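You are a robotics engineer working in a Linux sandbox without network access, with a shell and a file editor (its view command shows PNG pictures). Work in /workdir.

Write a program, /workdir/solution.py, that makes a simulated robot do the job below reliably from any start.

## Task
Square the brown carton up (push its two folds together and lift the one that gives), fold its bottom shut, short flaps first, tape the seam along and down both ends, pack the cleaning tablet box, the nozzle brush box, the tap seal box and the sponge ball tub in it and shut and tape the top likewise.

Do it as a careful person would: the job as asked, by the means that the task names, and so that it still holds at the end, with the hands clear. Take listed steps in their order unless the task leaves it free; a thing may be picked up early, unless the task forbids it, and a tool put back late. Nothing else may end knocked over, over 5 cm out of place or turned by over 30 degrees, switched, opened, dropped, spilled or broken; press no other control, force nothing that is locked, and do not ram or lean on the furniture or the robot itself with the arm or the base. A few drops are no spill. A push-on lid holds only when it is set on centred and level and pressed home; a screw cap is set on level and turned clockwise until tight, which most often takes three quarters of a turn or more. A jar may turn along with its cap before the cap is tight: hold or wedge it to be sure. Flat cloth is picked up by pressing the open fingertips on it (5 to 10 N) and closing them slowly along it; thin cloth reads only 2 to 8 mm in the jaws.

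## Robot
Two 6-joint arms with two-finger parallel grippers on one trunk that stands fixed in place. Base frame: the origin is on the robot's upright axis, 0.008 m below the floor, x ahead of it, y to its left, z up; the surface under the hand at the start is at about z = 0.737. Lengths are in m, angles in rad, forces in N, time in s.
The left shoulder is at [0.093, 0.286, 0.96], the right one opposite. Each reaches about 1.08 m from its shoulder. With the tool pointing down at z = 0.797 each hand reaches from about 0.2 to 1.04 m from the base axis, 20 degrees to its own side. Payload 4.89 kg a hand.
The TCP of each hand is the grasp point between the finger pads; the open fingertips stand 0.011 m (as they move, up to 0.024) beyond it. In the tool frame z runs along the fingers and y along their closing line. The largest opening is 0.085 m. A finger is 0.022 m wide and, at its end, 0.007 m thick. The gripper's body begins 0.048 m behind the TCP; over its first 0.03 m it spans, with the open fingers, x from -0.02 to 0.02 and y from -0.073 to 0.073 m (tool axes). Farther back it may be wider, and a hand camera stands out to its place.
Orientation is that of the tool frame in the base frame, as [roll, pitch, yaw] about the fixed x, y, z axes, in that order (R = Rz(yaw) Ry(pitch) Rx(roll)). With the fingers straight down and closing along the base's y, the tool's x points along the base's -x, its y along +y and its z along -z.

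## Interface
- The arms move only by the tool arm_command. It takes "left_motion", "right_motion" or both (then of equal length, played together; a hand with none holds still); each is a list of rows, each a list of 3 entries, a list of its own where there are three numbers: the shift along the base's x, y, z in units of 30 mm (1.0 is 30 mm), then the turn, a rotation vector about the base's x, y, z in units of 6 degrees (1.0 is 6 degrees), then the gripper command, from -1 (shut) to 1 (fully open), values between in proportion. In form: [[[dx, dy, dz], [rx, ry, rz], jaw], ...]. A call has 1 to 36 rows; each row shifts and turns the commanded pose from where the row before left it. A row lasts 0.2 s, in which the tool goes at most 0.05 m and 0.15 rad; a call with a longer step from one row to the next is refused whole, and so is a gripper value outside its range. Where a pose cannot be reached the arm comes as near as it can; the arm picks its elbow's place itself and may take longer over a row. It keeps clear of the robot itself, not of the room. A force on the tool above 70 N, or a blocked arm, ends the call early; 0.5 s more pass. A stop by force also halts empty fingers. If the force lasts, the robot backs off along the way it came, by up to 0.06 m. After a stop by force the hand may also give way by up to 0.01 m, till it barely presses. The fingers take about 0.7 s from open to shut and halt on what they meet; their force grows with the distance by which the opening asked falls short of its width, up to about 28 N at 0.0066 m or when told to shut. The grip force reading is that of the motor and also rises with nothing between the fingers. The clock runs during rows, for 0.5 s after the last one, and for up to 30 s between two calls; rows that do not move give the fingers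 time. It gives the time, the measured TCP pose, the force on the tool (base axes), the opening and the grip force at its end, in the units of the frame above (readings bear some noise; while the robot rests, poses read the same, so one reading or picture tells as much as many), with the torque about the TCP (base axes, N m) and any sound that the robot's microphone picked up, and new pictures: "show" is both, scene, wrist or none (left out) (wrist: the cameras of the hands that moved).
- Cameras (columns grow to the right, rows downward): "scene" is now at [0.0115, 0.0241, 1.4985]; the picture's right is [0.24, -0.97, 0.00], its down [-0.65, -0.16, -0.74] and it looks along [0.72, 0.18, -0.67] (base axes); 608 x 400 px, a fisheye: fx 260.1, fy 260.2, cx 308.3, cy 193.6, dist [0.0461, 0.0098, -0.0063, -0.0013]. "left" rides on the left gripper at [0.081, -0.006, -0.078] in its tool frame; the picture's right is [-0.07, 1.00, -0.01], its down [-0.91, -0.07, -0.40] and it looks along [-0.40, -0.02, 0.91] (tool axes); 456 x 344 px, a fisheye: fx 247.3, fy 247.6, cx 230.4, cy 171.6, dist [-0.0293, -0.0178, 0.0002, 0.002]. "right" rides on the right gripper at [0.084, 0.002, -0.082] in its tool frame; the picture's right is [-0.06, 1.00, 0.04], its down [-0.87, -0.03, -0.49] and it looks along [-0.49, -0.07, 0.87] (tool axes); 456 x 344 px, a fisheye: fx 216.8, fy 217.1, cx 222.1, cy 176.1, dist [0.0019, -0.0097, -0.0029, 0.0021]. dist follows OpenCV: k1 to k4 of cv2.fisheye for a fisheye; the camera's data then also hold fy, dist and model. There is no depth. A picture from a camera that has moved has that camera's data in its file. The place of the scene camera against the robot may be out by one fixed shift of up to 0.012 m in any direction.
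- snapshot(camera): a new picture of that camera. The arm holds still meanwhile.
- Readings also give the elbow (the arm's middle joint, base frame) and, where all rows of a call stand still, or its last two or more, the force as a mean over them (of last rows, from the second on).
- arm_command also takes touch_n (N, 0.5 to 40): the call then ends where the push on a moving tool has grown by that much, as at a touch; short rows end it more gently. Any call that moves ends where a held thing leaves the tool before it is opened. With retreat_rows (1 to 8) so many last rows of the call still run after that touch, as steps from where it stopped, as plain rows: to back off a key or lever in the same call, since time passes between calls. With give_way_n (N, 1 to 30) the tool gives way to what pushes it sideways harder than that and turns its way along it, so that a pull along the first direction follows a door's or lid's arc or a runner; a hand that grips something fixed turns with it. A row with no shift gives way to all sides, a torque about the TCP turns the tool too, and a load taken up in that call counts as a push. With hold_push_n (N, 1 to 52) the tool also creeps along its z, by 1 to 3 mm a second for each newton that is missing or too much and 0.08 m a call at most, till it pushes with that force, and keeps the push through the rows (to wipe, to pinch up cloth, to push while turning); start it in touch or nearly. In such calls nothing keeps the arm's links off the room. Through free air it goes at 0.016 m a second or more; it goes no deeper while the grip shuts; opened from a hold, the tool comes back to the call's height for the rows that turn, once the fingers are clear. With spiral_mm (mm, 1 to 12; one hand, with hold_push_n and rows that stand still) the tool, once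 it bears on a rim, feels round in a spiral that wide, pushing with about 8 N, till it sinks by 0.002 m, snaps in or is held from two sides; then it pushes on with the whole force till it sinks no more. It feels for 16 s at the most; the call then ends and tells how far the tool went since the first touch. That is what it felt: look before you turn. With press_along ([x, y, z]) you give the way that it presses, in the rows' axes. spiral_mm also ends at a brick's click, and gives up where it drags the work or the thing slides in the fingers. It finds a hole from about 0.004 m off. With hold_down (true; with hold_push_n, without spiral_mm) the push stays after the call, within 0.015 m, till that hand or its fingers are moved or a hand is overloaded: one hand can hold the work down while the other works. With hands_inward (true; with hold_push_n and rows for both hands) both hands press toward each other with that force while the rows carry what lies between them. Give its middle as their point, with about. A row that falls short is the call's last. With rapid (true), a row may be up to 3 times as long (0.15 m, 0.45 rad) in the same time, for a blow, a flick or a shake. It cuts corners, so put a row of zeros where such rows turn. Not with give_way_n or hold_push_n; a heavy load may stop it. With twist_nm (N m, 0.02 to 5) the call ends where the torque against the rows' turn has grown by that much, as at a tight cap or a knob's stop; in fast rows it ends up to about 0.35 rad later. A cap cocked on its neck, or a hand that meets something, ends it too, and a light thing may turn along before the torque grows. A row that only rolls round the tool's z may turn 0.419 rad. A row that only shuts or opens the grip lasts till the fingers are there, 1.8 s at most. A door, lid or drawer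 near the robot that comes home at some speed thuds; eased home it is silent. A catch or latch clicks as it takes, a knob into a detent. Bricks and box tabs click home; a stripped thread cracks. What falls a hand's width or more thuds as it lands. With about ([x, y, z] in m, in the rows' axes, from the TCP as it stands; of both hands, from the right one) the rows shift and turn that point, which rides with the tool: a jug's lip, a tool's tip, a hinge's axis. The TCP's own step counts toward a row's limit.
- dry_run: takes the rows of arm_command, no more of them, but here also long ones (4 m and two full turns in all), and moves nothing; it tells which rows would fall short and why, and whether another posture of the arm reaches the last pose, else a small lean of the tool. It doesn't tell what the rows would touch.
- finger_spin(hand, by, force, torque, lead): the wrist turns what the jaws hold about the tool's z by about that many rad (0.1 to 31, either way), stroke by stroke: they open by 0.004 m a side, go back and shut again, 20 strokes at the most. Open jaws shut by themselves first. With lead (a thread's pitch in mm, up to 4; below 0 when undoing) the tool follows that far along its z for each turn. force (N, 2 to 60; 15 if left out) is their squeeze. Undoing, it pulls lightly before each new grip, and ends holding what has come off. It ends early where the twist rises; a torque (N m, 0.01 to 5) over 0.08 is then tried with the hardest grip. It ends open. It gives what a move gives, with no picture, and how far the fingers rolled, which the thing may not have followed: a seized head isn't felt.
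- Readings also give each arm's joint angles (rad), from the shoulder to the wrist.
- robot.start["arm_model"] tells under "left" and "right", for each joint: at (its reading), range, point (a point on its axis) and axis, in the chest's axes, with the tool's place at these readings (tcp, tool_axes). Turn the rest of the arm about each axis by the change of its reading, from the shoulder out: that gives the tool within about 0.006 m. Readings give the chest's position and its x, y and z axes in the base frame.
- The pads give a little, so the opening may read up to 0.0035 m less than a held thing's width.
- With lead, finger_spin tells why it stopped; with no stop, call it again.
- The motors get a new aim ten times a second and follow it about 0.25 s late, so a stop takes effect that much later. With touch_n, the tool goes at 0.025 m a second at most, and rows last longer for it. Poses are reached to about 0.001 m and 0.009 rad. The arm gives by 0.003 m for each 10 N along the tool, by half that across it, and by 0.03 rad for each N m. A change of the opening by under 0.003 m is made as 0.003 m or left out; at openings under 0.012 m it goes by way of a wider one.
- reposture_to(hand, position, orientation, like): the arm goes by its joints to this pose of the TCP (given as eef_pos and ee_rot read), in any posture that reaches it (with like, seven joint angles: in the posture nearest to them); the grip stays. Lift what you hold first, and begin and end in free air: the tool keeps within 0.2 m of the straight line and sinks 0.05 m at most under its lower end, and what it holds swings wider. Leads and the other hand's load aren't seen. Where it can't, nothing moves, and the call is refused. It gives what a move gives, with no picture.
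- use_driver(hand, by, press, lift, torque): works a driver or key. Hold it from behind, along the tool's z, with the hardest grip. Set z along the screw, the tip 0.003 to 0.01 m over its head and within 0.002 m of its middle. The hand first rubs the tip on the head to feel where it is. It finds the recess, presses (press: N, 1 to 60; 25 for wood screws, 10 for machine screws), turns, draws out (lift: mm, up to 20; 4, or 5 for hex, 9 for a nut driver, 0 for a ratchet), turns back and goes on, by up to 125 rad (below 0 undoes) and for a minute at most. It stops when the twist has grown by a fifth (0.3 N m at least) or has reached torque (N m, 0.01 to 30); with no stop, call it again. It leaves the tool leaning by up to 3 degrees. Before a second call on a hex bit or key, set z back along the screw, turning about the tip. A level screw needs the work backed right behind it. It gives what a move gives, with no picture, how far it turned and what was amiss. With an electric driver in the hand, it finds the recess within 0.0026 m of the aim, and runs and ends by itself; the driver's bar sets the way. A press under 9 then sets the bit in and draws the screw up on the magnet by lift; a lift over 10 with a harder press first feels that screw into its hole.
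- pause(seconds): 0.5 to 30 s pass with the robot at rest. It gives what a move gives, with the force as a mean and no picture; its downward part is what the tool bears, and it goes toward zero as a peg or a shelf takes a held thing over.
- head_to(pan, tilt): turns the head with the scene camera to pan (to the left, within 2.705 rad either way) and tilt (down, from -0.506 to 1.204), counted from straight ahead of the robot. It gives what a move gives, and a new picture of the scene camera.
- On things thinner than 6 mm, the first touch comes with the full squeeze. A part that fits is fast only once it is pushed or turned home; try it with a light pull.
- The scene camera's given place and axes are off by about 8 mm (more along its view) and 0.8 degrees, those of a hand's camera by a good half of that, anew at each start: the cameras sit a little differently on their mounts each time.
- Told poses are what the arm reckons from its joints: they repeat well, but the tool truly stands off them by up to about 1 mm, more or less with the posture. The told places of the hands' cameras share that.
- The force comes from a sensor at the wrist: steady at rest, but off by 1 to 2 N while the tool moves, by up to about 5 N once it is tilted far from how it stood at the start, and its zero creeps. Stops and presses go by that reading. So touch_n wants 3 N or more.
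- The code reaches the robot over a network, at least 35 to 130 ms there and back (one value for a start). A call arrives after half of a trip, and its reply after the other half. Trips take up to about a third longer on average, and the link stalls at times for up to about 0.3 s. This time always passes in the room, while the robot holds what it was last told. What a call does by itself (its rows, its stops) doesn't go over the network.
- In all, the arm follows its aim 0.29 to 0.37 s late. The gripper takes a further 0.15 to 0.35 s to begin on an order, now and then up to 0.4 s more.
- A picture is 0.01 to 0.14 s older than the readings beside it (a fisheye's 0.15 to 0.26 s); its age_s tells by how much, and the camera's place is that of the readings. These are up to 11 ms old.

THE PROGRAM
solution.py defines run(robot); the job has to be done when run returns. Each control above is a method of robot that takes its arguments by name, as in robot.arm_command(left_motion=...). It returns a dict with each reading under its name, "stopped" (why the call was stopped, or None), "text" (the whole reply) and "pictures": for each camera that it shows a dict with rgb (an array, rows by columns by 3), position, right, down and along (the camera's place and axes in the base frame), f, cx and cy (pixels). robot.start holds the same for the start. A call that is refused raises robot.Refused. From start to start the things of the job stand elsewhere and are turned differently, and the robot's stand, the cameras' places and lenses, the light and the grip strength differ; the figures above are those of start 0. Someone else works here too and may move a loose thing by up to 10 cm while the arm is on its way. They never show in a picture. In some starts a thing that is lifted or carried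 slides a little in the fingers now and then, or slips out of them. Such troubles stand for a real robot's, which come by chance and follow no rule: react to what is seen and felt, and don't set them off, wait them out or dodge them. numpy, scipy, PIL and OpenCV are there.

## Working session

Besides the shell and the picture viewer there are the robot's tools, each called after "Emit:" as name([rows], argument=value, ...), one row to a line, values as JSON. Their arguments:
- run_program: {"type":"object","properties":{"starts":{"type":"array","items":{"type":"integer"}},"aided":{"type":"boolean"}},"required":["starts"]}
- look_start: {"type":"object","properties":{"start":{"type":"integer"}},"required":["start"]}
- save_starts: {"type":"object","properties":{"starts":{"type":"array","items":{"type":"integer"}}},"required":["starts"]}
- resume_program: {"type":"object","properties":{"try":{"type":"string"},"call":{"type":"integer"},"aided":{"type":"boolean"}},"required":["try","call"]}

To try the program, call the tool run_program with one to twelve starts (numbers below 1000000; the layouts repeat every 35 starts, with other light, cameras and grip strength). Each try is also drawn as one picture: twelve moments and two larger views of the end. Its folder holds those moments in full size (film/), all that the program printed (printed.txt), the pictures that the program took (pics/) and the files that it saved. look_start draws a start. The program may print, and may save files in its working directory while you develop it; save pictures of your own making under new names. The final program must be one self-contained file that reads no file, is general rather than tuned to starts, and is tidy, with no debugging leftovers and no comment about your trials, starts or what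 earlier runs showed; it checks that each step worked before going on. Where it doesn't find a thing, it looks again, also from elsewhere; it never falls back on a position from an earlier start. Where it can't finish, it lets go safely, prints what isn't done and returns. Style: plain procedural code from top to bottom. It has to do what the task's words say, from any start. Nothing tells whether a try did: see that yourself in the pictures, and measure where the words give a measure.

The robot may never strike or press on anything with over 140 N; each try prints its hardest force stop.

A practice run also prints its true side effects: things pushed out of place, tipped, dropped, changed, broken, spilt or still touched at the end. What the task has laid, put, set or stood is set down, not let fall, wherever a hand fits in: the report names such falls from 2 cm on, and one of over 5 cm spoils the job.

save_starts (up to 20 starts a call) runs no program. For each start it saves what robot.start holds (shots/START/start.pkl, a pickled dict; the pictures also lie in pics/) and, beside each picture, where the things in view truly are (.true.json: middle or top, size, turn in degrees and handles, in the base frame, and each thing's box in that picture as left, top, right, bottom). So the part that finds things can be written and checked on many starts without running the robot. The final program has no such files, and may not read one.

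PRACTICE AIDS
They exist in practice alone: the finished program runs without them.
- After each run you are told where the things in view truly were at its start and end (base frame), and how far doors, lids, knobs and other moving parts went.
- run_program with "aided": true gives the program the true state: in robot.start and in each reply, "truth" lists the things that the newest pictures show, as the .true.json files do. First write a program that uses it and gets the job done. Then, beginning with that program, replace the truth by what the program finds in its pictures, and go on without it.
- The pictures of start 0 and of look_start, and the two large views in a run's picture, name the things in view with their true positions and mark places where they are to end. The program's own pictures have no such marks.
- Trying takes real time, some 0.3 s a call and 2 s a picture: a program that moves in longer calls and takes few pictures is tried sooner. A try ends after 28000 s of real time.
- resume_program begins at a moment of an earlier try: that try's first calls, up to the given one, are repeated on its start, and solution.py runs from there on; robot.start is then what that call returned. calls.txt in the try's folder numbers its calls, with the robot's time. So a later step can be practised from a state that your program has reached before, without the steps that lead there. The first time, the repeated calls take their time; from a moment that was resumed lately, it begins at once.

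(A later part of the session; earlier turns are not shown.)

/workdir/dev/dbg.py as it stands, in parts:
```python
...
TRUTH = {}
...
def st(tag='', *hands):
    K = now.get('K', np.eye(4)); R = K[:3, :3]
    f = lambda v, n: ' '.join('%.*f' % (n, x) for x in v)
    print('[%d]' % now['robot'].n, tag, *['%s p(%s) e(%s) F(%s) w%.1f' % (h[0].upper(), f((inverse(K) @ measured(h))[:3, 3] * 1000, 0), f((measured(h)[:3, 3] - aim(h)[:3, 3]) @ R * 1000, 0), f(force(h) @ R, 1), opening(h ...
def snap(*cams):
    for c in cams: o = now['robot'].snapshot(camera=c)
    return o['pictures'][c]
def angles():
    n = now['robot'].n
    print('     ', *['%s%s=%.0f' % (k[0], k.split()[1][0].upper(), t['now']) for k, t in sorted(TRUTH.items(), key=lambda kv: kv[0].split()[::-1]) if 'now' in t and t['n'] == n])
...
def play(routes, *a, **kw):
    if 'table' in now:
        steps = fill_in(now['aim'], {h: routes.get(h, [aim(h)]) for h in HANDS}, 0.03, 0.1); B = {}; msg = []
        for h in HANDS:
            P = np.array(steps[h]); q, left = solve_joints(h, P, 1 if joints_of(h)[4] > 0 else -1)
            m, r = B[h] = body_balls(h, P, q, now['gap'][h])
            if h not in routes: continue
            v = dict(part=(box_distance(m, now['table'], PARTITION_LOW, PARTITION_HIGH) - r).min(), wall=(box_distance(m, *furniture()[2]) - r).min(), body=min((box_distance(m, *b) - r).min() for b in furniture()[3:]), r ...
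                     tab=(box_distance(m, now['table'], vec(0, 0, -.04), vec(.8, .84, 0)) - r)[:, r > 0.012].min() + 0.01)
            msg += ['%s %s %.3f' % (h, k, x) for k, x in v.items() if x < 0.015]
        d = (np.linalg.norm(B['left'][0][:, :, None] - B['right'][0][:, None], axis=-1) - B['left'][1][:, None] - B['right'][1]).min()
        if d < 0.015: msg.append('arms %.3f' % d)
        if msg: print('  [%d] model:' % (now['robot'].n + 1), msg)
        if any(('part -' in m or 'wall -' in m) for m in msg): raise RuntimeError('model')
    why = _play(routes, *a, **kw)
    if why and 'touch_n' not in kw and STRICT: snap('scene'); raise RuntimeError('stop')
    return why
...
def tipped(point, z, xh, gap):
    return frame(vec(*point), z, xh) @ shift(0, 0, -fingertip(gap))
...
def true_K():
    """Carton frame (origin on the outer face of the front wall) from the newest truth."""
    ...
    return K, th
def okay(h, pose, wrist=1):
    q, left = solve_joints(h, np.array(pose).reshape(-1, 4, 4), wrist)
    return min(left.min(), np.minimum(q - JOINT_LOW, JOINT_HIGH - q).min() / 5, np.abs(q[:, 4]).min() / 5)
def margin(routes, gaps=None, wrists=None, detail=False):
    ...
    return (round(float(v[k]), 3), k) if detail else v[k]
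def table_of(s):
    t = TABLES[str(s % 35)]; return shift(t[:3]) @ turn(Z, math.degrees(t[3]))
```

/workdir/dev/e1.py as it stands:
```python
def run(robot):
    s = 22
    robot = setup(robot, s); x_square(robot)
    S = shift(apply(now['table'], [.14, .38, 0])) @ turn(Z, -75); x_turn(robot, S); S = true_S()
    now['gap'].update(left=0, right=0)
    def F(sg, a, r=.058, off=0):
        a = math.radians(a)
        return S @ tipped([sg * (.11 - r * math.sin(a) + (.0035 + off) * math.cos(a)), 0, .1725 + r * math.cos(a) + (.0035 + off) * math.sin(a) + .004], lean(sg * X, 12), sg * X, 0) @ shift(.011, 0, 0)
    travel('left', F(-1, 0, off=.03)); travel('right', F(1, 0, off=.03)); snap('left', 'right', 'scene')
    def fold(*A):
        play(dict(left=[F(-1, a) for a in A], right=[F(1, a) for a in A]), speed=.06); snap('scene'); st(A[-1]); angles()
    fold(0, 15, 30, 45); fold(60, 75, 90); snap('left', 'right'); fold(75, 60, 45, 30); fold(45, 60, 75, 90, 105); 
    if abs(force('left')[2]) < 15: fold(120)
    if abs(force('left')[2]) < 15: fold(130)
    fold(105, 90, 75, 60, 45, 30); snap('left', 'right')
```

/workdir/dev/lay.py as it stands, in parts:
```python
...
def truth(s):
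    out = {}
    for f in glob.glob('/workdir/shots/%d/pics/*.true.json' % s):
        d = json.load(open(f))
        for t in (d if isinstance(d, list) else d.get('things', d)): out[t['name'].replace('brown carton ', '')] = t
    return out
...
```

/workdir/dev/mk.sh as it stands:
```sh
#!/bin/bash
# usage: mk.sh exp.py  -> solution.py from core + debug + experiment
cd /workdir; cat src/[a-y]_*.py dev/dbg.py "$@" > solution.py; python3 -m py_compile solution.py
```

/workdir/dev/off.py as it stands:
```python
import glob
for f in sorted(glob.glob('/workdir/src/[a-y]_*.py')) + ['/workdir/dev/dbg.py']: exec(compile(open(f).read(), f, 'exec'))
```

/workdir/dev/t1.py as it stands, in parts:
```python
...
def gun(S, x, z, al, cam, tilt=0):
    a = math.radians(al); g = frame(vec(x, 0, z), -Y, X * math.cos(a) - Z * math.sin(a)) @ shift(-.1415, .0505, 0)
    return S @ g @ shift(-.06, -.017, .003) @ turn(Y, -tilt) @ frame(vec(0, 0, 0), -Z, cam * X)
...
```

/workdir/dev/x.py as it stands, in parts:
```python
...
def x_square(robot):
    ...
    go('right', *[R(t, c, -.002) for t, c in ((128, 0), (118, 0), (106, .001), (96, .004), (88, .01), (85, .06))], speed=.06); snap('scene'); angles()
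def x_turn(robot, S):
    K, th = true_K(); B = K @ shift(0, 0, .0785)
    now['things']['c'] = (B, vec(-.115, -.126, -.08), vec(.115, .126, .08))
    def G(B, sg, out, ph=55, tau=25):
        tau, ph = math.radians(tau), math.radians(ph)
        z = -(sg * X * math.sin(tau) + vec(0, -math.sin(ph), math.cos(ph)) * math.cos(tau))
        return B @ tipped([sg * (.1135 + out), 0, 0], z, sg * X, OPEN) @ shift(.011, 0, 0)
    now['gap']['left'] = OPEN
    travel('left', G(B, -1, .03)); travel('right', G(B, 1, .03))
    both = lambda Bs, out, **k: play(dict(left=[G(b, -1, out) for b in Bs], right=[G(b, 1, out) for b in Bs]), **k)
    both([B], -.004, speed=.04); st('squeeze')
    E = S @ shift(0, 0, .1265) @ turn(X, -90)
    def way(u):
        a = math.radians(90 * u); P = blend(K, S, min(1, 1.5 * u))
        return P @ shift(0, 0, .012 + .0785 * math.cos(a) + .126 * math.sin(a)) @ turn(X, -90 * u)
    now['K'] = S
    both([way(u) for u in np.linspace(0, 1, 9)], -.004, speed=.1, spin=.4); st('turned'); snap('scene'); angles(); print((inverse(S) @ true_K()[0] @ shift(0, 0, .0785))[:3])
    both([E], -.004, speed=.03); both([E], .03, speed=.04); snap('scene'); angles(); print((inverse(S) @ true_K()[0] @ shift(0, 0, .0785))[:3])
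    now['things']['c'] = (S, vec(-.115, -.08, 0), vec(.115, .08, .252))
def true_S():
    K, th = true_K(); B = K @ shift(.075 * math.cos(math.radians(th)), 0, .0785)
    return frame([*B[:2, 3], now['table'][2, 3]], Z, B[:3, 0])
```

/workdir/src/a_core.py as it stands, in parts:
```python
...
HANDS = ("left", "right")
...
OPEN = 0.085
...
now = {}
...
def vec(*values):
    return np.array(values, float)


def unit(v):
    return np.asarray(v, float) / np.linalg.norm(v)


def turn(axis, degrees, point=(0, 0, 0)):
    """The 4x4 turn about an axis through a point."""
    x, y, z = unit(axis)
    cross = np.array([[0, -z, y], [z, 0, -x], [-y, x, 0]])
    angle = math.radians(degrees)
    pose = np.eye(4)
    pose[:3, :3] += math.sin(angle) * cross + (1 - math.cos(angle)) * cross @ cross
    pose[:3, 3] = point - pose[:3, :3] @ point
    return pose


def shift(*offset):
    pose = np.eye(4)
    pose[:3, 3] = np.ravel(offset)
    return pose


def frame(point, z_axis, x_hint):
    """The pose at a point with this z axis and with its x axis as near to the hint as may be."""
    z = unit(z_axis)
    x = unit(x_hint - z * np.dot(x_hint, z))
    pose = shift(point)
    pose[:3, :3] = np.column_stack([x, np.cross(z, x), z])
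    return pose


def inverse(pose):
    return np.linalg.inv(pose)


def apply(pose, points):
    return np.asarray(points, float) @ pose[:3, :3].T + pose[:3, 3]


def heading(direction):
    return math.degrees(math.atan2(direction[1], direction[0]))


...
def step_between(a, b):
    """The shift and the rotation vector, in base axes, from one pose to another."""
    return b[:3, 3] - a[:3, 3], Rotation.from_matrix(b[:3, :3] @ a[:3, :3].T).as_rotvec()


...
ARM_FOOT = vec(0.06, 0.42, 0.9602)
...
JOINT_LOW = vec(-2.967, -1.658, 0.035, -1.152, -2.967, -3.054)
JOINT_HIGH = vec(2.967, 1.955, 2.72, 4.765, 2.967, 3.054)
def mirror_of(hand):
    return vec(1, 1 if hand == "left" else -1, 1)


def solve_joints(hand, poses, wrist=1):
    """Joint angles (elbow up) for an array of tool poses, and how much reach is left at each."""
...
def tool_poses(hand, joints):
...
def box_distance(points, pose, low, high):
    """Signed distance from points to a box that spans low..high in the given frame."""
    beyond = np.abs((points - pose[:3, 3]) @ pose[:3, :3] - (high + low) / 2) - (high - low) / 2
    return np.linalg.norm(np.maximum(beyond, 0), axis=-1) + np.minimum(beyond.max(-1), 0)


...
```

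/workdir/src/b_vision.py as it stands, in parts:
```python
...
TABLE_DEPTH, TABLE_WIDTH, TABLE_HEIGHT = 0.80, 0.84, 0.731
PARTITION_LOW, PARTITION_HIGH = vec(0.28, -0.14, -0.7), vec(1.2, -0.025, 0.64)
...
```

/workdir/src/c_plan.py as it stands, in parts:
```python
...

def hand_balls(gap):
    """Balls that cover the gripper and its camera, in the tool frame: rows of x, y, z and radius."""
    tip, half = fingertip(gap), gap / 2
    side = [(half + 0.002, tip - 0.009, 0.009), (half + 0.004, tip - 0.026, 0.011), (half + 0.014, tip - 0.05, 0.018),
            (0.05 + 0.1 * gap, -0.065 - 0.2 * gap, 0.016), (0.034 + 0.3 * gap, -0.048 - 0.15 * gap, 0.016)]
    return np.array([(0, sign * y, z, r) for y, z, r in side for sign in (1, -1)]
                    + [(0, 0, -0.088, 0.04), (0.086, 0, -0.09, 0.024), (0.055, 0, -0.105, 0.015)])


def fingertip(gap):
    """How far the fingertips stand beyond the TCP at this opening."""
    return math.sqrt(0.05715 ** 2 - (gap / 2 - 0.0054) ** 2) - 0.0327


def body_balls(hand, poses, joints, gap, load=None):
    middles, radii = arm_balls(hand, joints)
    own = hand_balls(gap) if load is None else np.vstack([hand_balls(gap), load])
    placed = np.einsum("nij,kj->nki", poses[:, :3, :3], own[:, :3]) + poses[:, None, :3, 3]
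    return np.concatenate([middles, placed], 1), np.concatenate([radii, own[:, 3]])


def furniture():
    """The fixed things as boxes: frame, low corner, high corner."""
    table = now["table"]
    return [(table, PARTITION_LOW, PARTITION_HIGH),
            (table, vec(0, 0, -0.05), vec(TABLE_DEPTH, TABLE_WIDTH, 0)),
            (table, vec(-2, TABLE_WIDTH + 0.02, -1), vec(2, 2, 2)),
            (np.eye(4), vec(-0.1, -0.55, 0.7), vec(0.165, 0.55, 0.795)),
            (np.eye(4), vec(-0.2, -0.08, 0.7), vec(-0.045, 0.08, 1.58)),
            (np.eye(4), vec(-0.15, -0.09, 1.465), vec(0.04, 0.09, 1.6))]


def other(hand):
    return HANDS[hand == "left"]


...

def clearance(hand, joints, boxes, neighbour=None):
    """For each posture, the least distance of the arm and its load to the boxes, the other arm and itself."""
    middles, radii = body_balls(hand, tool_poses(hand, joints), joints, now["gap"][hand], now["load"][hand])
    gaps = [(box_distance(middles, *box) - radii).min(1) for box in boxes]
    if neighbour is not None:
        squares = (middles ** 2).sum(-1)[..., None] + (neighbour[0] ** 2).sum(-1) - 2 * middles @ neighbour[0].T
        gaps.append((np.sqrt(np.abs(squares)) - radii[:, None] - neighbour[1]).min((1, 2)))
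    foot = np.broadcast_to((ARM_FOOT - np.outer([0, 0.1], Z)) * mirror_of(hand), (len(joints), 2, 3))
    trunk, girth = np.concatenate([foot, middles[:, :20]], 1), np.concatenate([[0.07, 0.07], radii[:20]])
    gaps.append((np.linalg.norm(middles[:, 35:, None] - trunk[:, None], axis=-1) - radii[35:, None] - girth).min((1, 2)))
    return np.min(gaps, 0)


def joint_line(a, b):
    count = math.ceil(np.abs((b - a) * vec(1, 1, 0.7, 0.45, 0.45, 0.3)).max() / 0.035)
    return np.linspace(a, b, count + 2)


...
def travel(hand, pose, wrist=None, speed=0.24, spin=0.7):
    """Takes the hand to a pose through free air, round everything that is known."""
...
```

Emit:
run_program(starts=[22], aided=true)

```text
start 22: the program crashed; ended at 54 s after 15 calls; force stops 0; side effects: none; picture: runs/029_start22/film.png
truly, at the start (base frame, m): brown carton middle [0.558, -0.098, 0.73], turned -117.0 degrees; cleaning tablet box middle [0.842, 0.036, 0.745], turned 64.0 degrees; brown carton inside top [0.518, -0.078, 0.807], turned -117.0 degrees; nozzle brush box middle [0.618, 0.096, 0.742], turned 154.0 degrees; tap seal box middle [0.765, 0.122, 0.742], turned 70.0 degrees; sponge ball tub middle [0.654, 0.258, 0.745], turned -111.0 degrees; brown carton back top flap middle [0.569, -0.272, 0.739], turned to 0.0 degrees (shut 90.0, open 0.0); brown carton front top flap middle [0.637, -0.138, 0.73], turned to 0.0 degrees (shut 90.0, open 0.0); brown carton left top flap middle [0.65, -0.105, 0.737], turned to 0.0 degrees (shut 90.0, open 0.0); brown carton back wall middle [0.49, -0.232, 0.739], turned to 178.0 degrees (shut 90.0, open 0.0); brown carton left wall middle [0.574, -0.067, 0.737], turned to 2.0 degrees (shut 90.0, open 0.0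); brown carton back bottom flap middle [0.411, -0.192, 0.739], turned to 0.0 degrees (shut 90.0, open 0.0); brown carton front bottom flap middle [0.479, -0.058, 0.73], turned to 0.0 degrees (shut 90.0, open 0.0); brown carton left bottom flap middle [0.498, -0.028, 0.737], turned to 0.0 degrees (shut 90.0, open 0.0); carton leaflet middle [0.908, -0.309, 0.861], turned -123.0 degrees; red tape gun middle [0.48, -0.425, 0.757], turned -30.0 degrees
truly, at the end (base frame, m): brown carton middle [0.538, -0.175, 0.73], turned -117.0 degrees; cleaning tablet box middle [0.842, 0.036, 0.745], turned 64.0 degrees; brown carton inside top [0.498, -0.155, 0.807], turned -117.0 degrees; nozzle brush box middle [0.618, 0.096, 0.742], turned 154.0 degrees; tap seal box middle [0.765, 0.122, 0.742], turned 70.0 degrees; sponge ball tub middle [0.654, 0.258, 0.745], turned -111.0 degrees; brown carton left wall middle [0.59, -0.072, 0.807], turned to 92.3 degrees (shut 90.0, open 0.0); brown carton left bottom flap middle [0.514, -0.034, 0.807], turned to 0.0 degrees (shut 90.0, open 0.0); brown carton left top flap middle [0.665, -0.11, 0.807], turned to -0.0 degrees (shut 90.0, open 0.0); brown carton back wall middle [0.541, -0.169, 0.884], turned to 87.7 degrees (shut 90.0, open 0.0); brown carton back bottom flap middle [0.461, -0.129, 0.884], turned to 0.0 degrees (shut 90.0, open 0.0); brown carton right wall middle [0.489, -0.272, 0.807], turned to 92.3 degrees (shut 90.0, open 0.0); brown carton right bottom flap middle [0.413, -0.234, 0.807], turned to -0.0 degrees (shut 90.0, open 0.0); brown carton back top flap middle [0.62, -0.209, 0.884], turned to 0.0 degrees (shut 90.0, open 0.0); brown carton right top flap middle [0.565, -0.31, 0.807], turned to 0.0 degrees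 (shut 90.0, open 0.0); brown carton front bottom flap middle [0.459, -0.135, 0.73], turned to 0.0 degrees (shut 90.0, open 0.0)
truly, parts that move: brown carton back top flap turns from 90 (shut) to 0 (open) degrees: 0 at the start, 0 to 0 on the way, 0 at the end; brown carton front top flap turns from 90 (shut) to 0 (open) degrees: 0 at the start, 0 to 0.5 on the way, 0.5 at the end; brown carton left top flap turns from 90 (shut) to 0 (open) degrees: 0 at the start, 0 to 0 on the way, -0 at the end; brown carton back wall turns from 90 (shut) to 0 (open) degrees: 178 at the start, 45 to 178 on the way, 87.7 at the end; brown carton left wall turns from 90 (shut) to 0 (open) degrees: 2 at the start, 2 to 135 on the way, 92.3 at the end; brown carton back bottom flap turns from 90 (shut) to 0 (open) degrees: 0 at the start, 0 to 0 on the way, 0 at the end; brown carton front bottom flap turns from 90 (shut) to 0 (open) degrees: 0 at the start, 0 to 0 on the way, 0 at the end; brown carton left bottom flap turns from 90 (shut) to 0 (open) degrees: 0 at the start, 0 to 0 on the way, 0 at the end
[3] down L p(-130 0 22) e(0 0 0) F(0.5 0.0 0.6) w50.4 R p(279 -54 24) e(-0 -0 -0) F(-0.1 -0.0 0.1) w85.1
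[0.48, -0.425, 0.757]
[4] push L p(-122 0 23) e(-4 0 1) F(-11.7 0.5 1.0) w50.4 R p(270 -54 23) e(3 -1 -1) F(11.0 -0.4 1.2) w85.1
      bB=0 fB=0 lB=0 bT=0 fT=0 lT=0 bW=178 lW=2
[5] push L p(-122 0 22) e(-4 0 0) F(-11.6 0.2 1.7) w50.4 R p(270 -54 29) e(3 -0 -1) F(12.4 -0.2 -0.8) w85.1
      bB=0 fB=0 lB=0 bT=0 fT=0 lT=0 bW=178 lW=2
[6] push L p(-122 1 23) e(-14 1 1) F(-39.9 1.0 -0.6) w50.4 R p(267 -54 29) e(10 -1 -1) F(38.8 -0.7 1.2) w85.1
      bB=0 fB=0 lB=0 bT=0 fT=0 lT=0 bW=176 lW=4
[7] lift L p(-122 0 23) e(-6 0 1) F(-19.1 0.6 -0.2) w50.4 R p(266 -55 52) e(5 -1 -0) F(19.3 -0.4 1.7) w85.1
      bB=0 fB=0 lB=0 bT=0 fT=0 lT=0 bW=167 lW=13
[11] 135 R p(65 -1 112) e(0 -1 1) F(-0.4 -0.3 3.5) w85.1
      bB=0 fB=0 lB=0 rB=-0 bT=0 fT=0 bW=88 lW=92 rW=92
Traceback (most recent call last):
  File "solution.py", line 620, in run
    S = shift(apply(now['table'], [.14, .38, 0])) @ turn(Z, -75); x_turn(robot, S); S = true_S()
                                                                  ~~~~~~^^^^^^^^^^
  File "solution.py", line 603, in x_turn
    travel('left', G(B, -1, .03)); travel('right', G(B, 1, .03))
                                   ~~~~~~^^^^^^^^^^^^^^^^^^^^^^^
  File "solution.py", line 451, in travel
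    raise RuntimeError(f"the {hand} hand cannot reach where it has to go")
RuntimeError: the right hand cannot reach where it has to go
```

```bash
cd /workdir && cat runs/029_start22/calls.txt | cut -c1-100 | tail -6 && cat > dev/t3.py <<'E'
exec(open('/workdir/dev/off.py').read())
T=now['table']=table_of(22)
B=shift(.538,-.175,.728+.0785)@turn(Z,-117)
def G(B, sg, out, ph=55, tau=25):
    tau, ph = math.radians(tau), math.radians(ph)
    z = -(sg * X * math.sin(tau) + vec(0, -math.sin(ph), math.cos(ph)) * math.cos(tau))
    return B @ tipped([sg * (.1135 + out), 0, 0], z, sg * X, OPEN) @ shift(.011, 0, 0)
for ph in (25,35,45,55):
    print(ph, solve_joints('right',G(B,1,.03,ph)[None]), margin(dict(left=[G(B,-1,.03,ph)],right=[G(B,1,.03,ph)]),detail=True))
    S = shift(apply(now['table'], [.14, .38, 0])) @ turn(Z, -85);E = S @ shift(0, 0, .1265) @ turn(X, -90)
    print(margin(dict(left=[G(E,-1,.03,ph)],right=[G(E,1,.03,ph)]),detail=True))
E
python3 dev/t3.py
```

```text
10 28.5 s arm_command
11 31.4 s arm_command
12 44.0 s pause
13 47.9 s arm_command
14 48.0 s snapshot
15 53.5 s arm_command
25 (array([[-0.296 ,  0.3868,  2.7574,  3.6462,  1.2139, -1.4013]]), array([0.127])) (-0.007, 'rlim')
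(-0.031, 'lwall')
35 (array([[-0.2686,  0.6288,  2.799 ,  4.1029,  1.2563, -1.3965]]), array([0.1013])) (-0.016, 'rlim')
(-0.015, 'lwall')
45 (array([[-0.2369,  0.9061,  2.7965,  4.5472,  1.3055, -1.3998]]), array([0.0804])) (-0.015, 'rlim')
(0.003, 'lwall')
55 (array([[-0.2025,  1.1395,  2.7502,  4.8999,  1.3588, -1.4144]]), array([0.0645])) (-0.027, 'rlim')
(0.021, 'lwall')
```

```bash
cd /workdir
python3 - <<'E'
s=open('src/a_core.py').read()
a=s.index('def unit(v):'); b=s.index('def inverse(')
s=s[:a]+'''def unit(v):
    return np.asarray(v, float) / np.linalg.norm(v, axis=-1, keepdims=True)


def shift(*offset):
    """The 4x4 shift by a vector or by x, y and z. Like turn, it gives an array of poses for an array of values."""
    offset = np.stack(np.broadcast_arrays(*offset), -1) if len(offset) == 3 else np.asarray(offset[0], float)
    pose = np.zeros(offset.shape[:-1] + (4, 4)) + np.eye(4)
    pose[..., :3, 3] = offset
    return pose


def turn(axis, degrees):
    """The 4x4 turn about an axis."""
    x, y, z = unit(axis)
    cross = np.array([[0, -z, y, 0], [z, 0, -x, 0], [-y, x, 0, 0], [0, 0, 0, 0]])
    angle = np.radians(degrees)[..., None, None]
    return np.eye(4) + np.sin(angle) * cross + (1 - np.cos(angle)) * (cross @ cross)


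def sin(degrees):
    return np.sin(np.radians(degrees))


def cos(degrees):
    return np.cos(np.radians(degrees))


def frame(point, z_axis, x_hint):
    """The pose at a point with this z axis and with its x axis as near to the hint as may be."""
    z = unit(z_axis)
    x = unit(x_hint - z * np.dot(x_hint, z))
    pose = shift(point)
    pose[:3, :3] = np.column_stack([x, np.cross(z, x), z])
    return pose


'''+s[b:]
s=s.replace('''    return np.asarray(points, float) @ pose[:3, :3].T + pose[:3, 3]
''','''    """Points given in a frame, or in each of an array of frames, as seen from outside it."""
    points = np.asarray(points, float)
    return points @ np.swapaxes(pose[..., :3, :3], -1, -2) + (pose[..., None, :3, 3] if points.ndim > 1 else pose[..., :3, 3])
''')
s=s.replace('''    beyond = np.abs((points - pose[:3, 3]) @ pose[:3, :3] - (high + low) / 2) - (high - low) / 2
    return np.linalg.norm(np.maximum(beyond, 0), axis=-1) + np.minimum(beyond.max(-1), 0)
''','''    x, y, z = np.moveaxis(np.abs(apply(inverse(pose @ shift((high + low) / 2)), points)) - (high - low) / 2, -1, 0)
    outside = np.sqrt(np.maximum(x, 0) ** 2 + np.maximum(y, 0) ** 2 + np.maximum(z, 0) ** 2)
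    return outside + np.minimum(np.maximum(np.maximum(x, y), z), 0)
''')
open('src/a_core.py','w').write(s)
s=open('src/c_plan.py').read()
a=s.index('def clearance('); b=s.index('def joint_line')
s=s[:a]+'''def ball_distance(first, second):
    """For each posture, the least distance between two sets of balls."""
    (a, a_radii), (b, b_radii) = first, second
    squares = (a ** 2).sum(-1)[..., None] + (b ** 2).sum(-1)[..., None, :] - 2 * a @ np.swapaxes(b, -1, -2)
    return ((np.sqrt(np.abs(squares)) - b_radii).min(-1) - a_radii).min(-1)


def room_around(hand, balls, boxes):
    """For each posture, the least distance of the arm and its load to the boxes and to the arm itself."""
    middles, radii = balls
    foot = np.broadcast_to((ARM_FOOT - np.outer([0, 0.1], Z)) * mirror_of(hand), (len(middles), 2, 3))
    trunk = np.concatenate([foot, middles[:, :20]], 1), np.concatenate([[0.07, 0.07], radii[:20]])
    return np.min([(box_distance(middles, *box) - radii).min(1) for box in boxes]
                  + [ball_distance((middles[:, 35:], radii[35:]), trunk)], 0)


def clearance(hand, joints, boxes, neighbour):
    balls = body_balls(hand, tool_poses(hand, joints), joints, now["gap"][hand], now["load"][hand])
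    return np.minimum(room_around(hand, balls, boxes), ball_distance(balls, neighbour))


def rate(routes, gaps, boxes, loads=None, work=()):
    """The room to spare (m) at each moment of each of many candidate motions: routes hold poses by candidate and moment.

    The hands are meant to come close to the table and the things on it, and the fingertips to touch the work."""
    spare, balls = {}, {}
    for hand, route in routes.items():
        poses = route.reshape(-1, 4, 4)
        joints, reach = solve_joints(hand, poses)
        middles, radii = balls[hand] = body_balls(hand, poses, joints, gaps[hand], (loads or {}).get(hand))
        slim = np.where(np.arange(len(radii)) < ARM_BALLS, radii, radii - 0.022)
        blunt = (radii > 0.012) & (np.arange(len(radii)) < ARM_BALLS + HAND_BALLS)
        leaps = np.abs(np.diff(joints.reshape(len(route), -1, 6), axis=1, prepend=joints[::route.shape[1], None])).max(-1)
        spare[hand, "room"] = room_around(hand, balls[hand], furniture()[1:])
        spare[hand, "things"] = np.min([(box_distance(middles, *box) - slim).min(1) for box in boxes], 0)
        spare[hand, "work"] = np.min([(box_distance(middles[:, blunt], *box) - slim[blunt]).min(1) + 0.01
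                                      for box in [furniture()[0], *work]], 0)
        spare[hand, "reach"] = reach + 0.02
        spare[hand, "joints"] = 0.02 + 0.2 * np.minimum(joints - JOINT_LOW, JOINT_HIGH - joints).min(1)
        spare[hand, "wrist"] = 0.2 * np.minimum(np.sin(joints[:, 4]) - 0.12, 1.2 - leaps.ravel())
    if len(balls) == 2:
        spare["both", "arms"] = ball_distance(*balls.values()) + 0.01
    now["spare"] = spare
    return np.min(list(spare.values()), 0).reshape(route.shape[:2])


def choose(rating, **ranges):
    """Searches the settings, each given as (least, best liked, most), for those that leave most room.

    The rating takes each setting as a column of candidates. Returns the settings and the room that they leave."""
    low, liked, high = np.array(list(ranges.values()), float).T
    chance = np.random.default_rng(0)

    def judge(tries):
        spare = rating(**{name: tries[:, [k]] for k, name in enumerate(ranges)})
        short = np.maximum(ROOM_WANTED - spare, 0)
        return short.max(1) + short.mean(1) + 0.004 * (((tries - liked) / (high - low)) ** 2).sum(1), spare.min(1)

    tries = np.vstack([liked, chance.uniform(low, high, (40 * len(low), len(low)))])
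    costs, spare = judge(tries)
    for _ in range(6 + len(low)):
        best = costs.argsort()[:16]
        tries, costs, spare = tries[best], costs[best], spare[best]
        parent, a, b = chance.integers(0, [[6], [16], [16]], (3, 80))
        new = tries[parent] + 0.6 * (tries[a] - tries[b]) + chance.normal(0, 0.025, (80, len(low))) * (high - low)
        new = np.clip(new, low, high)
        tries, costs, spare = (np.concatenate(pair) for pair in zip((tries, costs, spare), (new, *judge(new))))
    return dict(zip(ranges, tries[costs.argmin()])), spare[costs.argmin()]


'''+s[b:]
s=s.replace('''    return [(table, PARTITION_LOW, PARTITION_HIGH),
            (table, vec(0, 0, -0.05), vec(TABLE_DEPTH, TABLE_WIDTH, 0)),
''','''    return [(table, vec(0, 0, -0.05), vec(TABLE_DEPTH, TABLE_WIDTH, 0)),
            (table, PARTITION_LOW, PARTITION_HIGH),
''').replace('def hand_balls(gap):','''ARM_BALLS, HAND_BALLS = 36, 13
ROOM_WANTED = 0.04


def hand_balls(gap):''').replace('''np.einsum("nij,kj->nki", poses[:, :3, :3], own[:, :3]) + poses[:, None, :3, 3]''','apply(poses, own[:, :3])')
open('src/c_plan.py','w').write(s)
s=open('dev/dbg.py').read()
s=s[:s.index('def okay(')]+s[s.index('def table_of'):]
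s+='''def why_tight(rating, p):
    rating(**{k: np.array([[v]]) for k, v in p.items()})
    return ' '.join('%s.%s=%.3f@%d' % (k[0][0], k[1], v.min(), v.argmin()) for k, v in now['spare'].items() if v.min() < .036)
def fmt(p): return ' '.join('%s=%.3g' % kv for kv in p.items())
def true_things(T=None):
    out = {}
    for k, t in (T or TRUTH).items():
        if 'size' in t and 'centre' in t and k != 'brown carton':
            P = shift(t['centre']) @ turn(Z, t['yaw']); h = vec(*t['size']) / 2
            if 'gun' in k: out['gun'] = (P, vec(-.02, -.063, -.029), h); out['handle'] = (P, vec(-.153, -.03, -.029), vec(0, -.004, .016))
            else: out[k] = (P, -h, h)
    out.setdefault('carton leaflet', (now['table'], vec(.44, .1, 0), vec(.7, .72, .27)))
    return out
'''
open('dev/dbg.py','w').write(s)
E
cat > src/e_turn.py <<'E'


# ---------------------------------------------------------------- turning the carton over
# Carton frame: the origin is its middle, x runs along its length to the right, y to the top flaps.

LENGTH, WIDTH, HEIGHT, FLAP, BOARD = 0.22, 0.15, 0.101, 0.075, 0.0035
HALF = vec(LENGTH / 2 + BOARD, HEIGHT / 2 + FLAP, WIDTH / 2 + BOARD)
SIDE = {"left": -1, "right": 1}
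ROLLING_GAP = 0.06


def ramp(u, first, last):
    return np.clip((u - first) / (last - first), 0, 1)


def turning_over(u, squeeze, start, roller, rolls, heights, x, y, yaw, air_x, air_y, air_z, air_yaw,
                 clock, rock0, rock1, rock2, swing0, swing1, slope):
    """The carton held between one hand that rolls it and a fingertip of the other as its pivot, at moments 0 to 4.

    It is lifted from start (0 to 1), rolled about its length (1 to 3) and set down at x, y on the table (3 to 4)."""
    up, over, down = ramp(u, 0, 1), ramp(u, 1, 3), ramp(u, 3, 4)
    away, back = ramp(u, 0.3, 1), ramp(u, 3, 3.7)
    x0, y0, _ = apply(inverse(now["table"]), start[:3, 3])
    yaw0 = heading((inverse(now["table"]) @ start)[:3, 0])
    level = (now["table"] @ shift(x0 + (air_x - x0) * away + (x - air_x) * back, y0 + (air_y - y0) * away + (y - air_y) * back,
                                  heights[0] + (air_z - heights[0]) * up + (heights[1] - air_z) * down)
             @ turn(Z, yaw0 + (air_yaw - yaw0) * away + (yaw - air_yaw) * back))
    roll = (rolls[1] - rolls[0]) * over
    ends = {hand: shift(side * (HALF[0] - squeeze), 0, 0) @ frame((0, 0, 0), -side * X, -Z) for hand, side in SIDE.items()}
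    rock = rock0 + (rock1 - rock0) * ramp(u, 0.3, 2) + (rock2 - rock1) * ramp(u, 2, 3.7)
    edge = 0.011 * np.sign(rock)
    routes = {roller: level @ turn(X, roll) @ ends[roller] @ turn(Z, clock) @ shift(-edge, 0, 0) @ turn(Y, rock)
              @ shift(edge, 0, -fingertip(ROLLING_GAP)),
              other(roller): level @ ends[other(roller)] @ turn(Z, swing0 + (swing1 - swing0) * over) @ turn(Y, slope)
              @ turn(Z, 12) @ shift(0.011, -0.007, -fingertip(0))}
    return routes, level @ turn(X, rolls[0] + roll)


def plan_turn(start, rolls, heights, place):
    plans = []
    for roller in HANDS[::-1]:
        gaps = {roller: ROLLING_GAP, other(roller): 0}

        def rating(**settings):
            u = np.r_[0, 0, 0.3, 0.65, 1:3.1:0.25, 3.35, 3.7, 4, 4]
            routes, carton = turning_over(u, np.r_[-0.025, 0 * u[2:], -0.025], start, roller, rolls, heights, **settings)
            return rate(routes, gaps, list(now["things"].values()), work=[(carton.reshape(-1, 4, 4), -HALF, HALF)])

        settings, spare = choose(rating, **place, air_x=(-0.1, 0.1, 0.25), air_y=(0.2, 0.42, 0.6), air_z=(0.2, 0.21, 0.35),
                                 air_yaw=(-130, -90, -30), clock=(-300, 0, 300), rock0=(-35, 20, 65), rock1=(-30, 20, 65),
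                                 rock2=(-35, 20, 65), swing0=(-70, 0, 70), swing1=(-70, 0, 70), slope=(30, 58, 65))
        plans.append((spare, roller, settings, rating))
        print(roller, "%.3f" % spare, fmt(settings), why_tight(rating, settings))
    return max(plans, key=lambda plan: plan[0])
E
cat > dev/t3.py <<'E'
exec(open('/workdir/dev/off.py').read())
import sys; sys.path.insert(0,'dev'); from lay import truth
for s in (22,0,5,13,29):
    T=now['table']=table_of(s); now['things']=true_things(truth(s)); t=time.time(); print(s)
    S=T@shift(.13,.42,0)@turn(Z,-90)
    place=dict(x=(.09,.12,.25),y=(.3,.42,.5),yaw=(-120,-90,-45))
    plan_turn(S,(0,-90),(.0785,.1255),place)
    plan_turn(S,(-90,90),(.1255,.054),place)
    plan_turn(S,(-90,-270),(.1255,.054),place)
    print(time.time()-t)
E
python3 dev/t3.py
```

```text
22
right 0.019 x=0.093 y=0.328 yaw=-82.8 air_x=0.122 air_y=0.308 air_z=0.214 air_yaw=-92.1 clock=35.8 rock0=27.7 rock1=11.8 rock2=-2.25 swing0=35.6 swing1=26.1 slope=65 r.wrist=0.035@14 l.room=0.019@0 l.work=0.036@7
left 0.022 x=0.0996 y=0.322 yaw=-47.7 air_x=0.0376 air_y=0.306 air_z=0.2 air_yaw=-65.2 clock=40.8 rock0=65 rock1=45.6 rock2=30.3 swing0=18.2 swing1=-15.3 slope=62.2 l.room=0.022@0 l.work=0.034@1
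right 0.018 x=0.169 y=0.376 yaw=-111 air_x=-0.0846 air_y=0.527 air_z=0.281 air_yaw=-38.9 clock=205 rock0=-33.3 rock1=24.2 rock2=45.7 swing0=29.9 swing1=13.4 slope=65 r.joints=0.022@16 r.wrist=0.027@5 l.room=0.018@0 l.work=0.036@15
left -0.036 x=0.198 y=0.386 yaw=-78.2 air_x=-0.0371 air_y=0.279 air_z=0.34 air_yaw=-93.6 clock=118 rock0=65 rock1=29.9 rock2=58.3 swing0=38.2 swing1=-50.2 slope=64.4 l.room=-0.036@0 l.things=-0.002@1 l.work=-0.013@2 l.reach=-0.015@14 l.joints=0.004@2 r.room=-0.013@0 r.things=0.026@16 r.joints=0.000@13
right 0.019 x=0.118 y=0.393 yaw=-87.4 air_x=0.00224 air_y=0.35 air_z=0.267 air_yaw=-80 clock=19.8 rock0=34.1 rock1=15.3 rock2=-28.5 swing0=35.4 swing1=33.1 slope=65 r.joints=0.035@13 l.room=0.019@0 l.work=0.036@13
left 0.011 x=0.109 y=0.3 yaw=-52.4 air_x=-0.0713 air_y=0.263 air_z=0.2 air_yaw=-68.4 clock=-2.31 rock0=65 rock1=54.6 rock2=11.7 swing0=2.51 swing1=-0.875 slope=61.9 l.room=0.012@0 l.work=0.016@15 l.joints=0.011@14 r.room=0.025@16
18.88019871711731
0
right 0.040 x=0.095 y=0.358 yaw=-103 air_x=-0.013 air_y=0.442 air_z=0.225 air_yaw=-83 clock=300 rock0=60.7 rock1=33.1 rock2=40.6 swing0=23.2 swing1=18 slope=57.2 
left -0.010 x=0.115 y=0.308 yaw=-63.1 air_x=0.0758 air_y=0.243 air_z=0.219 air_yaw=-94.6 clock=226 rock0=-35 rock1=10.2 rock2=5.11 swing0=-39.2 swing1=-31.5 slope=59.9 l.room=-0.010@0
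right 0.046 x=0.126 y=0.392 yaw=-86.2 air_x=0.0475 air_y=0.339 air_z=0.269 air_yaw=-100 clock=141 rock0=-32.4 rock1=18.1 rock2=58 swing0=4.73 swing1=-13.1 slope=57.8 
left -0.010 x=0.13 y=0.328 yaw=-96 air_x=-0.0232 air_y=0.296 air_z=0.303 air_yaw=-70.9 clock=230 rock0=-35 rock1=50.9 rock2=49.5 swing0=-18.9 swing1=-7.31 slope=47.2 l.room=-0.010@0
right 0.040 x=0.095 y=0.3 yaw=-101 air_x=0.0253 air_y=0.363 air_z=0.259 air_yaw=-103 clock=300 rock0=46.7 rock1=42.3 rock2=-23.7 swing0=61.4 swing1=58.9 slope=47.9 
left -0.010 x=0.108 y=0.312 yaw=-93.4 air_x=-0.00846 air_y=0.274 air_z=0.244 air_yaw=-95.9 clock=226 rock0=-35 rock1=-20.7 rock2=30.3 swing0=-10.8 swing1=8.33 slope=51.9 l.room=-0.010@0
18.72852873802185
5
right 0.041 x=0.158 y=0.383 yaw=-112 air_x=0.105 air_y=0.282 air_z=0.27 air_yaw=-117 clock=-28.2 rock0=50.8 rock1=14.5 rock2=30.6 swing0=9.36 swing1=-2.45 slope=60.6 
left 0.044 x=0.171 y=0.329 yaw=-89.9 air_x=0.0818 air_y=0.257 air_z=0.272 air_yaw=-110 clock=-16.2 rock0=65 rock1=13.6 rock2=-34.2 swing0=-8.82 swing1=-48.3 slope=47.2 
right 0.043 x=0.123 y=0.425 yaw=-103 air_x=0.154 air_y=0.382 air_z=0.286 air_yaw=-106 clock=155 rock0=-20.2 rock1=-26.1 rock2=54.5 swing0=-5.8 swing1=-9.68 slope=61.4 
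left 0.041 x=0.151 y=0.3 yaw=-107 air_x=0.141 air_y=0.202 air_z=0.208 air_yaw=-108 clock=-296 rock0=47.2 rock1=9.24 rock2=-33.4 swing0=-39.9 swing1=-17.7 slope=45.5 
right 0.040 x=0.174 y=0.439 yaw=-96.6 air_x=0.123 air_y=0.269 air_z=0.331 air_yaw=-114 clock=-0.327 rock0=51.9 rock1=-10.6 rock2=-35 swing0=-21.4 swing1=16.9 slope=61.9 
left 0.033 x=0.194 y=0.397 yaw=-74.9 air_x=0.238 air_y=0.2 air_z=0.313 air_yaw=-106 clock=18.7 rock0=58.4 rock1=-13.7 rock2=-35 swing0=-2.51 swing1=-32.1 slope=61.3 r.room=0.035@15 r.things=0.033@15
18.723103284835815
13
right 0.028 x=0.09 y=0.362 yaw=-114 air_x=-0.1 air_y=0.557 air_z=0.314 air_yaw=-49.7 clock=298 rock0=61.8 rock1=18 rock2=60.8 swing0=50.9 swing1=11.6 slope=62.8 r.room=0.028@14 r.joints=0.031@16 l.joints=0.033@16
left -0.002 x=0.105 y=0.31 yaw=-95.4 air_x=-0.0678 air_y=0.247 air_z=0.268 air_yaw=-107 clock=193 rock0=-35 rock1=3.74 rock2=38.8 swing0=-9.09 swing1=11.8 slope=58.9 l.room=-0.002@0 l.reach=-0.002@0 l.joints=0.013@0 l.wrist=0.034@14 r.room=0.018@0 r.joints=0.006@16
right 0.041 x=0.105 y=0.442 yaw=-74.4 air_x=-0.0378 air_y=0.454 air_z=0.27 air_yaw=-81.7 clock=143 rock0=-30.2 rock1=12.9 rock2=59.6 swing0=30.9 swing1=-4.95 slope=61.8 
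left 0.036 x=0.142 y=0.393 yaw=-82.7 air_x=-0.0311 air_y=0.359 air_z=0.225 air_yaw=-60.9 clock=-296 rock0=44.9 rock1=-6.86 rock2=-35 swing0=-42.4 swing1=-39.1 slope=56 l.room=0.036@0
right -0.024 x=0.104 y=0.35 yaw=-98.4 air_x=-0.0636 air_y=0.513 air_z=0.318 air_yaw=-42.7 clock=139 rock0=-24.3 rock1=-30 rock2=-7.84 swing0=38.5 swing1=1.43 slope=65 r.room=-0.024@16 r.things=-0.011@13 r.work=-0.022@14 r.joints=0.006@13 r.wrist=0.009@10 l.work=0.036@13
left -0.009 x=0.111 y=0.343 yaw=-97.3 air_x=-0.0194 air_y=0.228 air_z=0.23 air_yaw=-105 clock=230 rock0=-35 rock1=13.2 rock2=38.8 swing0=-20.4 swing1=-22.6 slope=53.1 l.room=-0.009@0 r.joints=0.033@16
18.633533477783203
29
right 0.040 x=0.11 y=0.423 yaw=-113 air_x=-0.0887 air_y=0.361 air_z=0.313 air_yaw=-87.8 clock=-48.4 rock0=55.5 rock1=58.8 rock2=27 swing0=-14.5 swing1=-29 slope=56.7 
left 0.004 x=0.094 y=0.324 yaw=-68.8 air_x=0.0325 air_y=0.235 air_z=0.203 air_yaw=-98.9 clock=223 rock0=-35 rock1=-5.07 rock2=33.3 swing0=-25.4 swing1=-33.8 slope=57.9 l.room=0.004@0
right 0.042 x=0.113 y=0.403 yaw=-94.4 air_x=0.00481 air_y=0.339 air_z=0.311 air_yaw=-92.9 clock=154 rock0=-35 rock1=12 rock2=39 swing0=-1.27 swing1=-44.5 slope=62 
left 0.032 x=0.228 y=0.36 yaw=-88.6 air_x=0.0545 air_y=0.263 air_z=0.226 air_yaw=-102 clock=56.7 rock0=43.9 rock1=33 rock2=-34.2 swing0=-12 swing1=-46.6 slope=60.5 l.things=0.034@8 r.room=0.035@0 r.things=0.032@16
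right 0.041 x=0.122 y=0.355 yaw=-91 air_x=-0.0554 air_y=0.325 air_z=0.315 air_yaw=-76.1 clock=-22.5 rock0=38.2 rock1=-2.8 rock2=-35 swing0=-11.6 swing1=12.5 slope=57.4 
left 0.004 x=0.126 y=0.338 yaw=-111 air_x=0.0484 air_y=0.282 air_z=0.219 air_yaw=-80.3 clock=227 rock0=-35 rock1=19.5 rock2=40.1 swing0=-23.9 swing1=9.72 slope=44.5 l.room=0.004@0
20.005759716033936
```

```bash
cd /workdir && sed -i 's/for roller in HANDS\[::-1\]:/for roller in HANDS[1:]:/' src/e_turn.py && python3 - <<'E'
s=open('dev/x.py').read()
a=s.index('def x_turn'); b=s.index('def true_S')
s=s[:a]+'''def true_B():
    K, th = true_K(); return K @ shift(.075 * math.cos(math.radians(th)), 0, .0785)
def x_turn(robot, rolls, heights, place):
    S = true_S(); now['things'] = true_things(); now['K'] = S
    spare, roller, p, _ = plan_turn(S, rolls, heights, place)
    now['things']['c'] = (true_B(), -HALF, HALF)
    now['gap'].update({roller: ROLLING_GAP, other(roller): 0})
    W = lambda u, sq: turning_over(np.array(u, float), sq, S, roller, rolls, heights, **p)
    for h in HANDS: travel(h, W([0], -.025)[0][h][0])
    play(W([0], .003)[0], speed=.04); st('squeeze')
    for a, b in ((0, 1), (1, 3), (3, 3.9), (3.9, 4)):
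        r, c = W(np.linspace(a, b, 11 if b < 4 else 2), .003); play(r, speed=.1, spin=.5); st('u%.1f' % b); snap('scene'); angles()
        d, w = step_between(c[-1], true_B()); print('   off', d @ S[:3, :3] * 1000, np.degrees(w @ S[:3, :3]))
    play(W([4], -.025)[0], speed=.04); snap('scene'); angles(); print((inverse(true_S()) @ true_B())[:3])
    now['things']['c'] = (true_B(), -HALF, HALF)
'''+s[b:]
open('dev/x.py','w').write(s)
s=open('dev/e1.py').read()
s=s.replace("; x_square(robot)","; snap('scene'); TRUTH.update({k: dict(v, n=-1) for k, v in T22.items() if k not in TRUTH})").replace("S = shift(apply(now['table'], [.14, .38, 0])) @ turn(Z, -75); x_turn(robot, S); S = true_S()","x_turn(robot, (0, -90), (.0785, .1255), dict(x=(.12, .14, .25), y=(.3, .38, .5), yaw=(-100, -90, -70))); S = now['K'] = true_S()")
import sys; sys.path.insert(0,'dev'); from lay import truth
T={k:{a:b for a,b in v.items() if a in('centre','size','yaw')} for k,v in truth(22).items() if 'size' in v and 'centre' in v}
open('dev/e1.py','w').write(s)
open('dev/x.py','a').write('T22 = %r\n'%T)
E
sed -i "s/wall=(box_distance(m, \*furniture()\[2\])/wall=(box_distance(m, *furniture()[2])/" dev/dbg.py; dev/mk.sh dev/x.py dev/e1.py
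```

```text
(no output)
```

Emit:
resume_program(try="029_start22", call=14, aided=true)

```text
start 22: the program crashed; ended at 48 s after 1 calls; force stops 0; side effects: none; picture: runs/030_start22/film.png
truly, at the start (base frame, m): brown carton middle [0.558, -0.098, 0.73], turned -117.0 degrees; cleaning tablet box middle [0.842, 0.036, 0.745], turned 64.0 degrees; brown carton inside top [0.518, -0.078, 0.807], turned -117.0 degrees; nozzle brush box middle [0.618, 0.096, 0.742], turned 154.0 degrees; tap seal box middle [0.765, 0.122, 0.742], turned 70.0 degrees; sponge ball tub middle [0.654, 0.258, 0.745], turned -111.0 degrees; brown carton back top flap middle [0.569, -0.272, 0.739], turned to 0.0 degrees (shut 90.0, open 0.0); brown carton front top flap middle [0.637, -0.138, 0.73], turned to 0.0 degrees (shut 90.0, open 0.0); brown carton left top flap middle [0.65, -0.105, 0.737], turned to 0.0 degrees (shut 90.0, open 0.0); brown carton back wall middle [0.49, -0.232, 0.739], turned to 178.0 degrees (shut 90.0, open 0.0); brown carton left wall middle [0.574, -0.067, 0.737], turned to 2.0 degrees (shut 90.0, open 0.0); brown carton back bottom flap middle [0.411, -0.192, 0.739], turned to 0.0 degrees (shut 90.0, open 0.0); brown carton front bottom flap middle [0.479, -0.058, 0.73], turned to 0.0 degrees (shut 90.0, open 0.0); brown carton left bottom flap middle [0.498, -0.028, 0.737], turned to 0.0 degrees (shut 90.0, open 0.0); carton leaflet middle [0.908, -0.309, 0.861], turned -123.0 degrees; red tape gun middle [0.48, -0.425, 0.757], turned -30.0 degrees
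truly, at the end (base frame, m): brown carton middle [0.538, -0.175, 0.73], turned -117.0 degrees; cleaning tablet box middle [0.842, 0.036, 0.745], turned 64.0 degrees; brown carton inside top [0.498, -0.155, 0.807], turned -117.0 degrees; nozzle brush box middle [0.618, 0.096, 0.742], turned 154.0 degrees; tap seal box middle [0.765, 0.122, 0.742], turned 70.0 degrees; sponge ball tub middle [0.654, 0.258, 0.745], turned -111.0 degrees; brown carton back wall middle [0.541, -0.169, 0.884], turned to 87.7 degrees (shut 90.0, open 0.0); brown carton back bottom flap middle [0.461, -0.129, 0.884], turned to 0.0 degrees (shut 90.0, open 0.0); brown carton right wall middle [0.489, -0.272, 0.807], turned to 92.3 degrees (shut 90.0, open 0.0); brown carton right bottom flap middle [0.413, -0.234, 0.807], turned to -0.0 degrees (shut 90.0, open 0.0); brown carton back top flap middle [0.62, -0.209, 0.884], turned to 0.0 degrees (shut 90.0, open 0.0); brown carton right top flap middle [0.565, -0.31, 0.807], turned to 0.0 degrees (shut 90.0, open 0.0); brown carton left bottom flap middle [0.514, -0.034, 0.807], turned to 0.0 degrees (shut 90.0, open 0.0); brown carton front bottom flap middle [0.459, -0.135, 0.73], turned to 0.0 degrees (shut 90.0, open 0.0); brown carton left wall middle [0.59, -0.072, 0.807], turned to 92.3 degrees (shut 90.0, open 0.0); brown carton front top flap middle [0.617, -0.215, 0.73], turned to 0.5 degrees (shut 90.0, open 0.0)
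truly, parts that move: brown carton back top flap turns from 90 (shut) to 0 (open) degrees: 0 at the start, 0 to 0 on the way, 0 at the end; brown carton front top flap turns from 90 (shut) to 0 (open) degrees: 0 at the start, 0 to 0.5 on the way, 0.5 at the end; brown carton left top flap turns from 90 (shut) to 0 (open) degrees: 0 at the start, 0 to 0 on the way, -0 at the end; brown carton back wall turns from 90 (shut) to 0 (open) degrees: 178 at the start, 45 to 178 on the way, 87.7 at the end; brown carton left wall turns from 90 (shut) to 0 (open) degrees: 2 at the start, 2 to 135 on the way, 92.3 at the end; brown carton back bottom flap turns from 90 (shut) to 0 (open) degrees: 0 at the start, 0 to 0 on the way, 0 at the end; brown carton front bottom flap turns from 90 (shut) to 0 (open) degrees: 0 at the start, 0 to 0 on the way, 0 at the end; brown carton left bottom flap turns from 90 (shut) to 0 (open) degrees: 0 at the start, 0 to 0 on the way, 0 at the end
Traceback (most recent call last):
  File "solution.py", line 742, in run
    x_turn(robot, (0, -90), (.0785, .1255), dict(x=(.12, .14, .25), y=(.3, .38, .5), yaw=(-100, -90, -70))); S = now['K'] = true_S()
    ~~~~~~^^^^^^^^^^^^^^^^^^^^^^^^^^^^^^^^^^^^^^^^^^^^^^^^^^^^^^^^^^^^^^^^^^^^^^^^^^^^^^^^^^^^^^^^^^^^^^^^^
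  File "solution.py", line 724, in x_turn
    spare, roller, p, _ = plan_turn(S, rolls, heights, place)
                          ~~~~~~~~~^^^^^^^^^^^^^^^^^^^^^^^^^^
  File "solution.py", line 579, in plan_turn
    settings, spare = choose(rating, **place, air_x=(-0.1, 0.1, 0.25), air_y=(0.2, 0.42, 0.6), air_z=(0.2, 0.21, 0.35),
                      ~~~~~~^^^^^^^^^^^^^^^^^^^^^^^^^^^^^^^^^^^^^^^^^^^^^^^^^^^^^^^^^^^^^^^^^^^^^^^^^^^^^^^^^^^^^^^^^^^
  File "solution.py", line 460, in choose
    costs, spare = judge(tries)
                   ~~~~~^^^^^^^
  File "solution.py", line 455, in judge
    spare = rating(**{name: tries[:, [k]] for k, name in enumerate(ranges)})
  File "solution.py", line 576, in rating
    routes, carton = turning_over(u, np.r_[-0.025, 0 * u[2:], -0.025], start, roller, rolls, heights, **settings)
                     ~~~~~~~~~~~~^^^^^^^^^^^^^^^^^^^^^^^^^^^^^^^^^^^^^^^^^^^^^^^^^^^^^^^^^^^^^^^^^^^^^^^^^^^^^^^^
  File "solution.py", line 559, in turning_over
    ends = {hand: shift(side * (HALF[0] - squeeze), 0, 0) @ frame((0, 0, 0), -side * X, -Z) for hand, side in SIDE.items()}
                                                                                                              ^^^^^^^^^^
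AttributeError: 'int' object has no attribute 'items'
```

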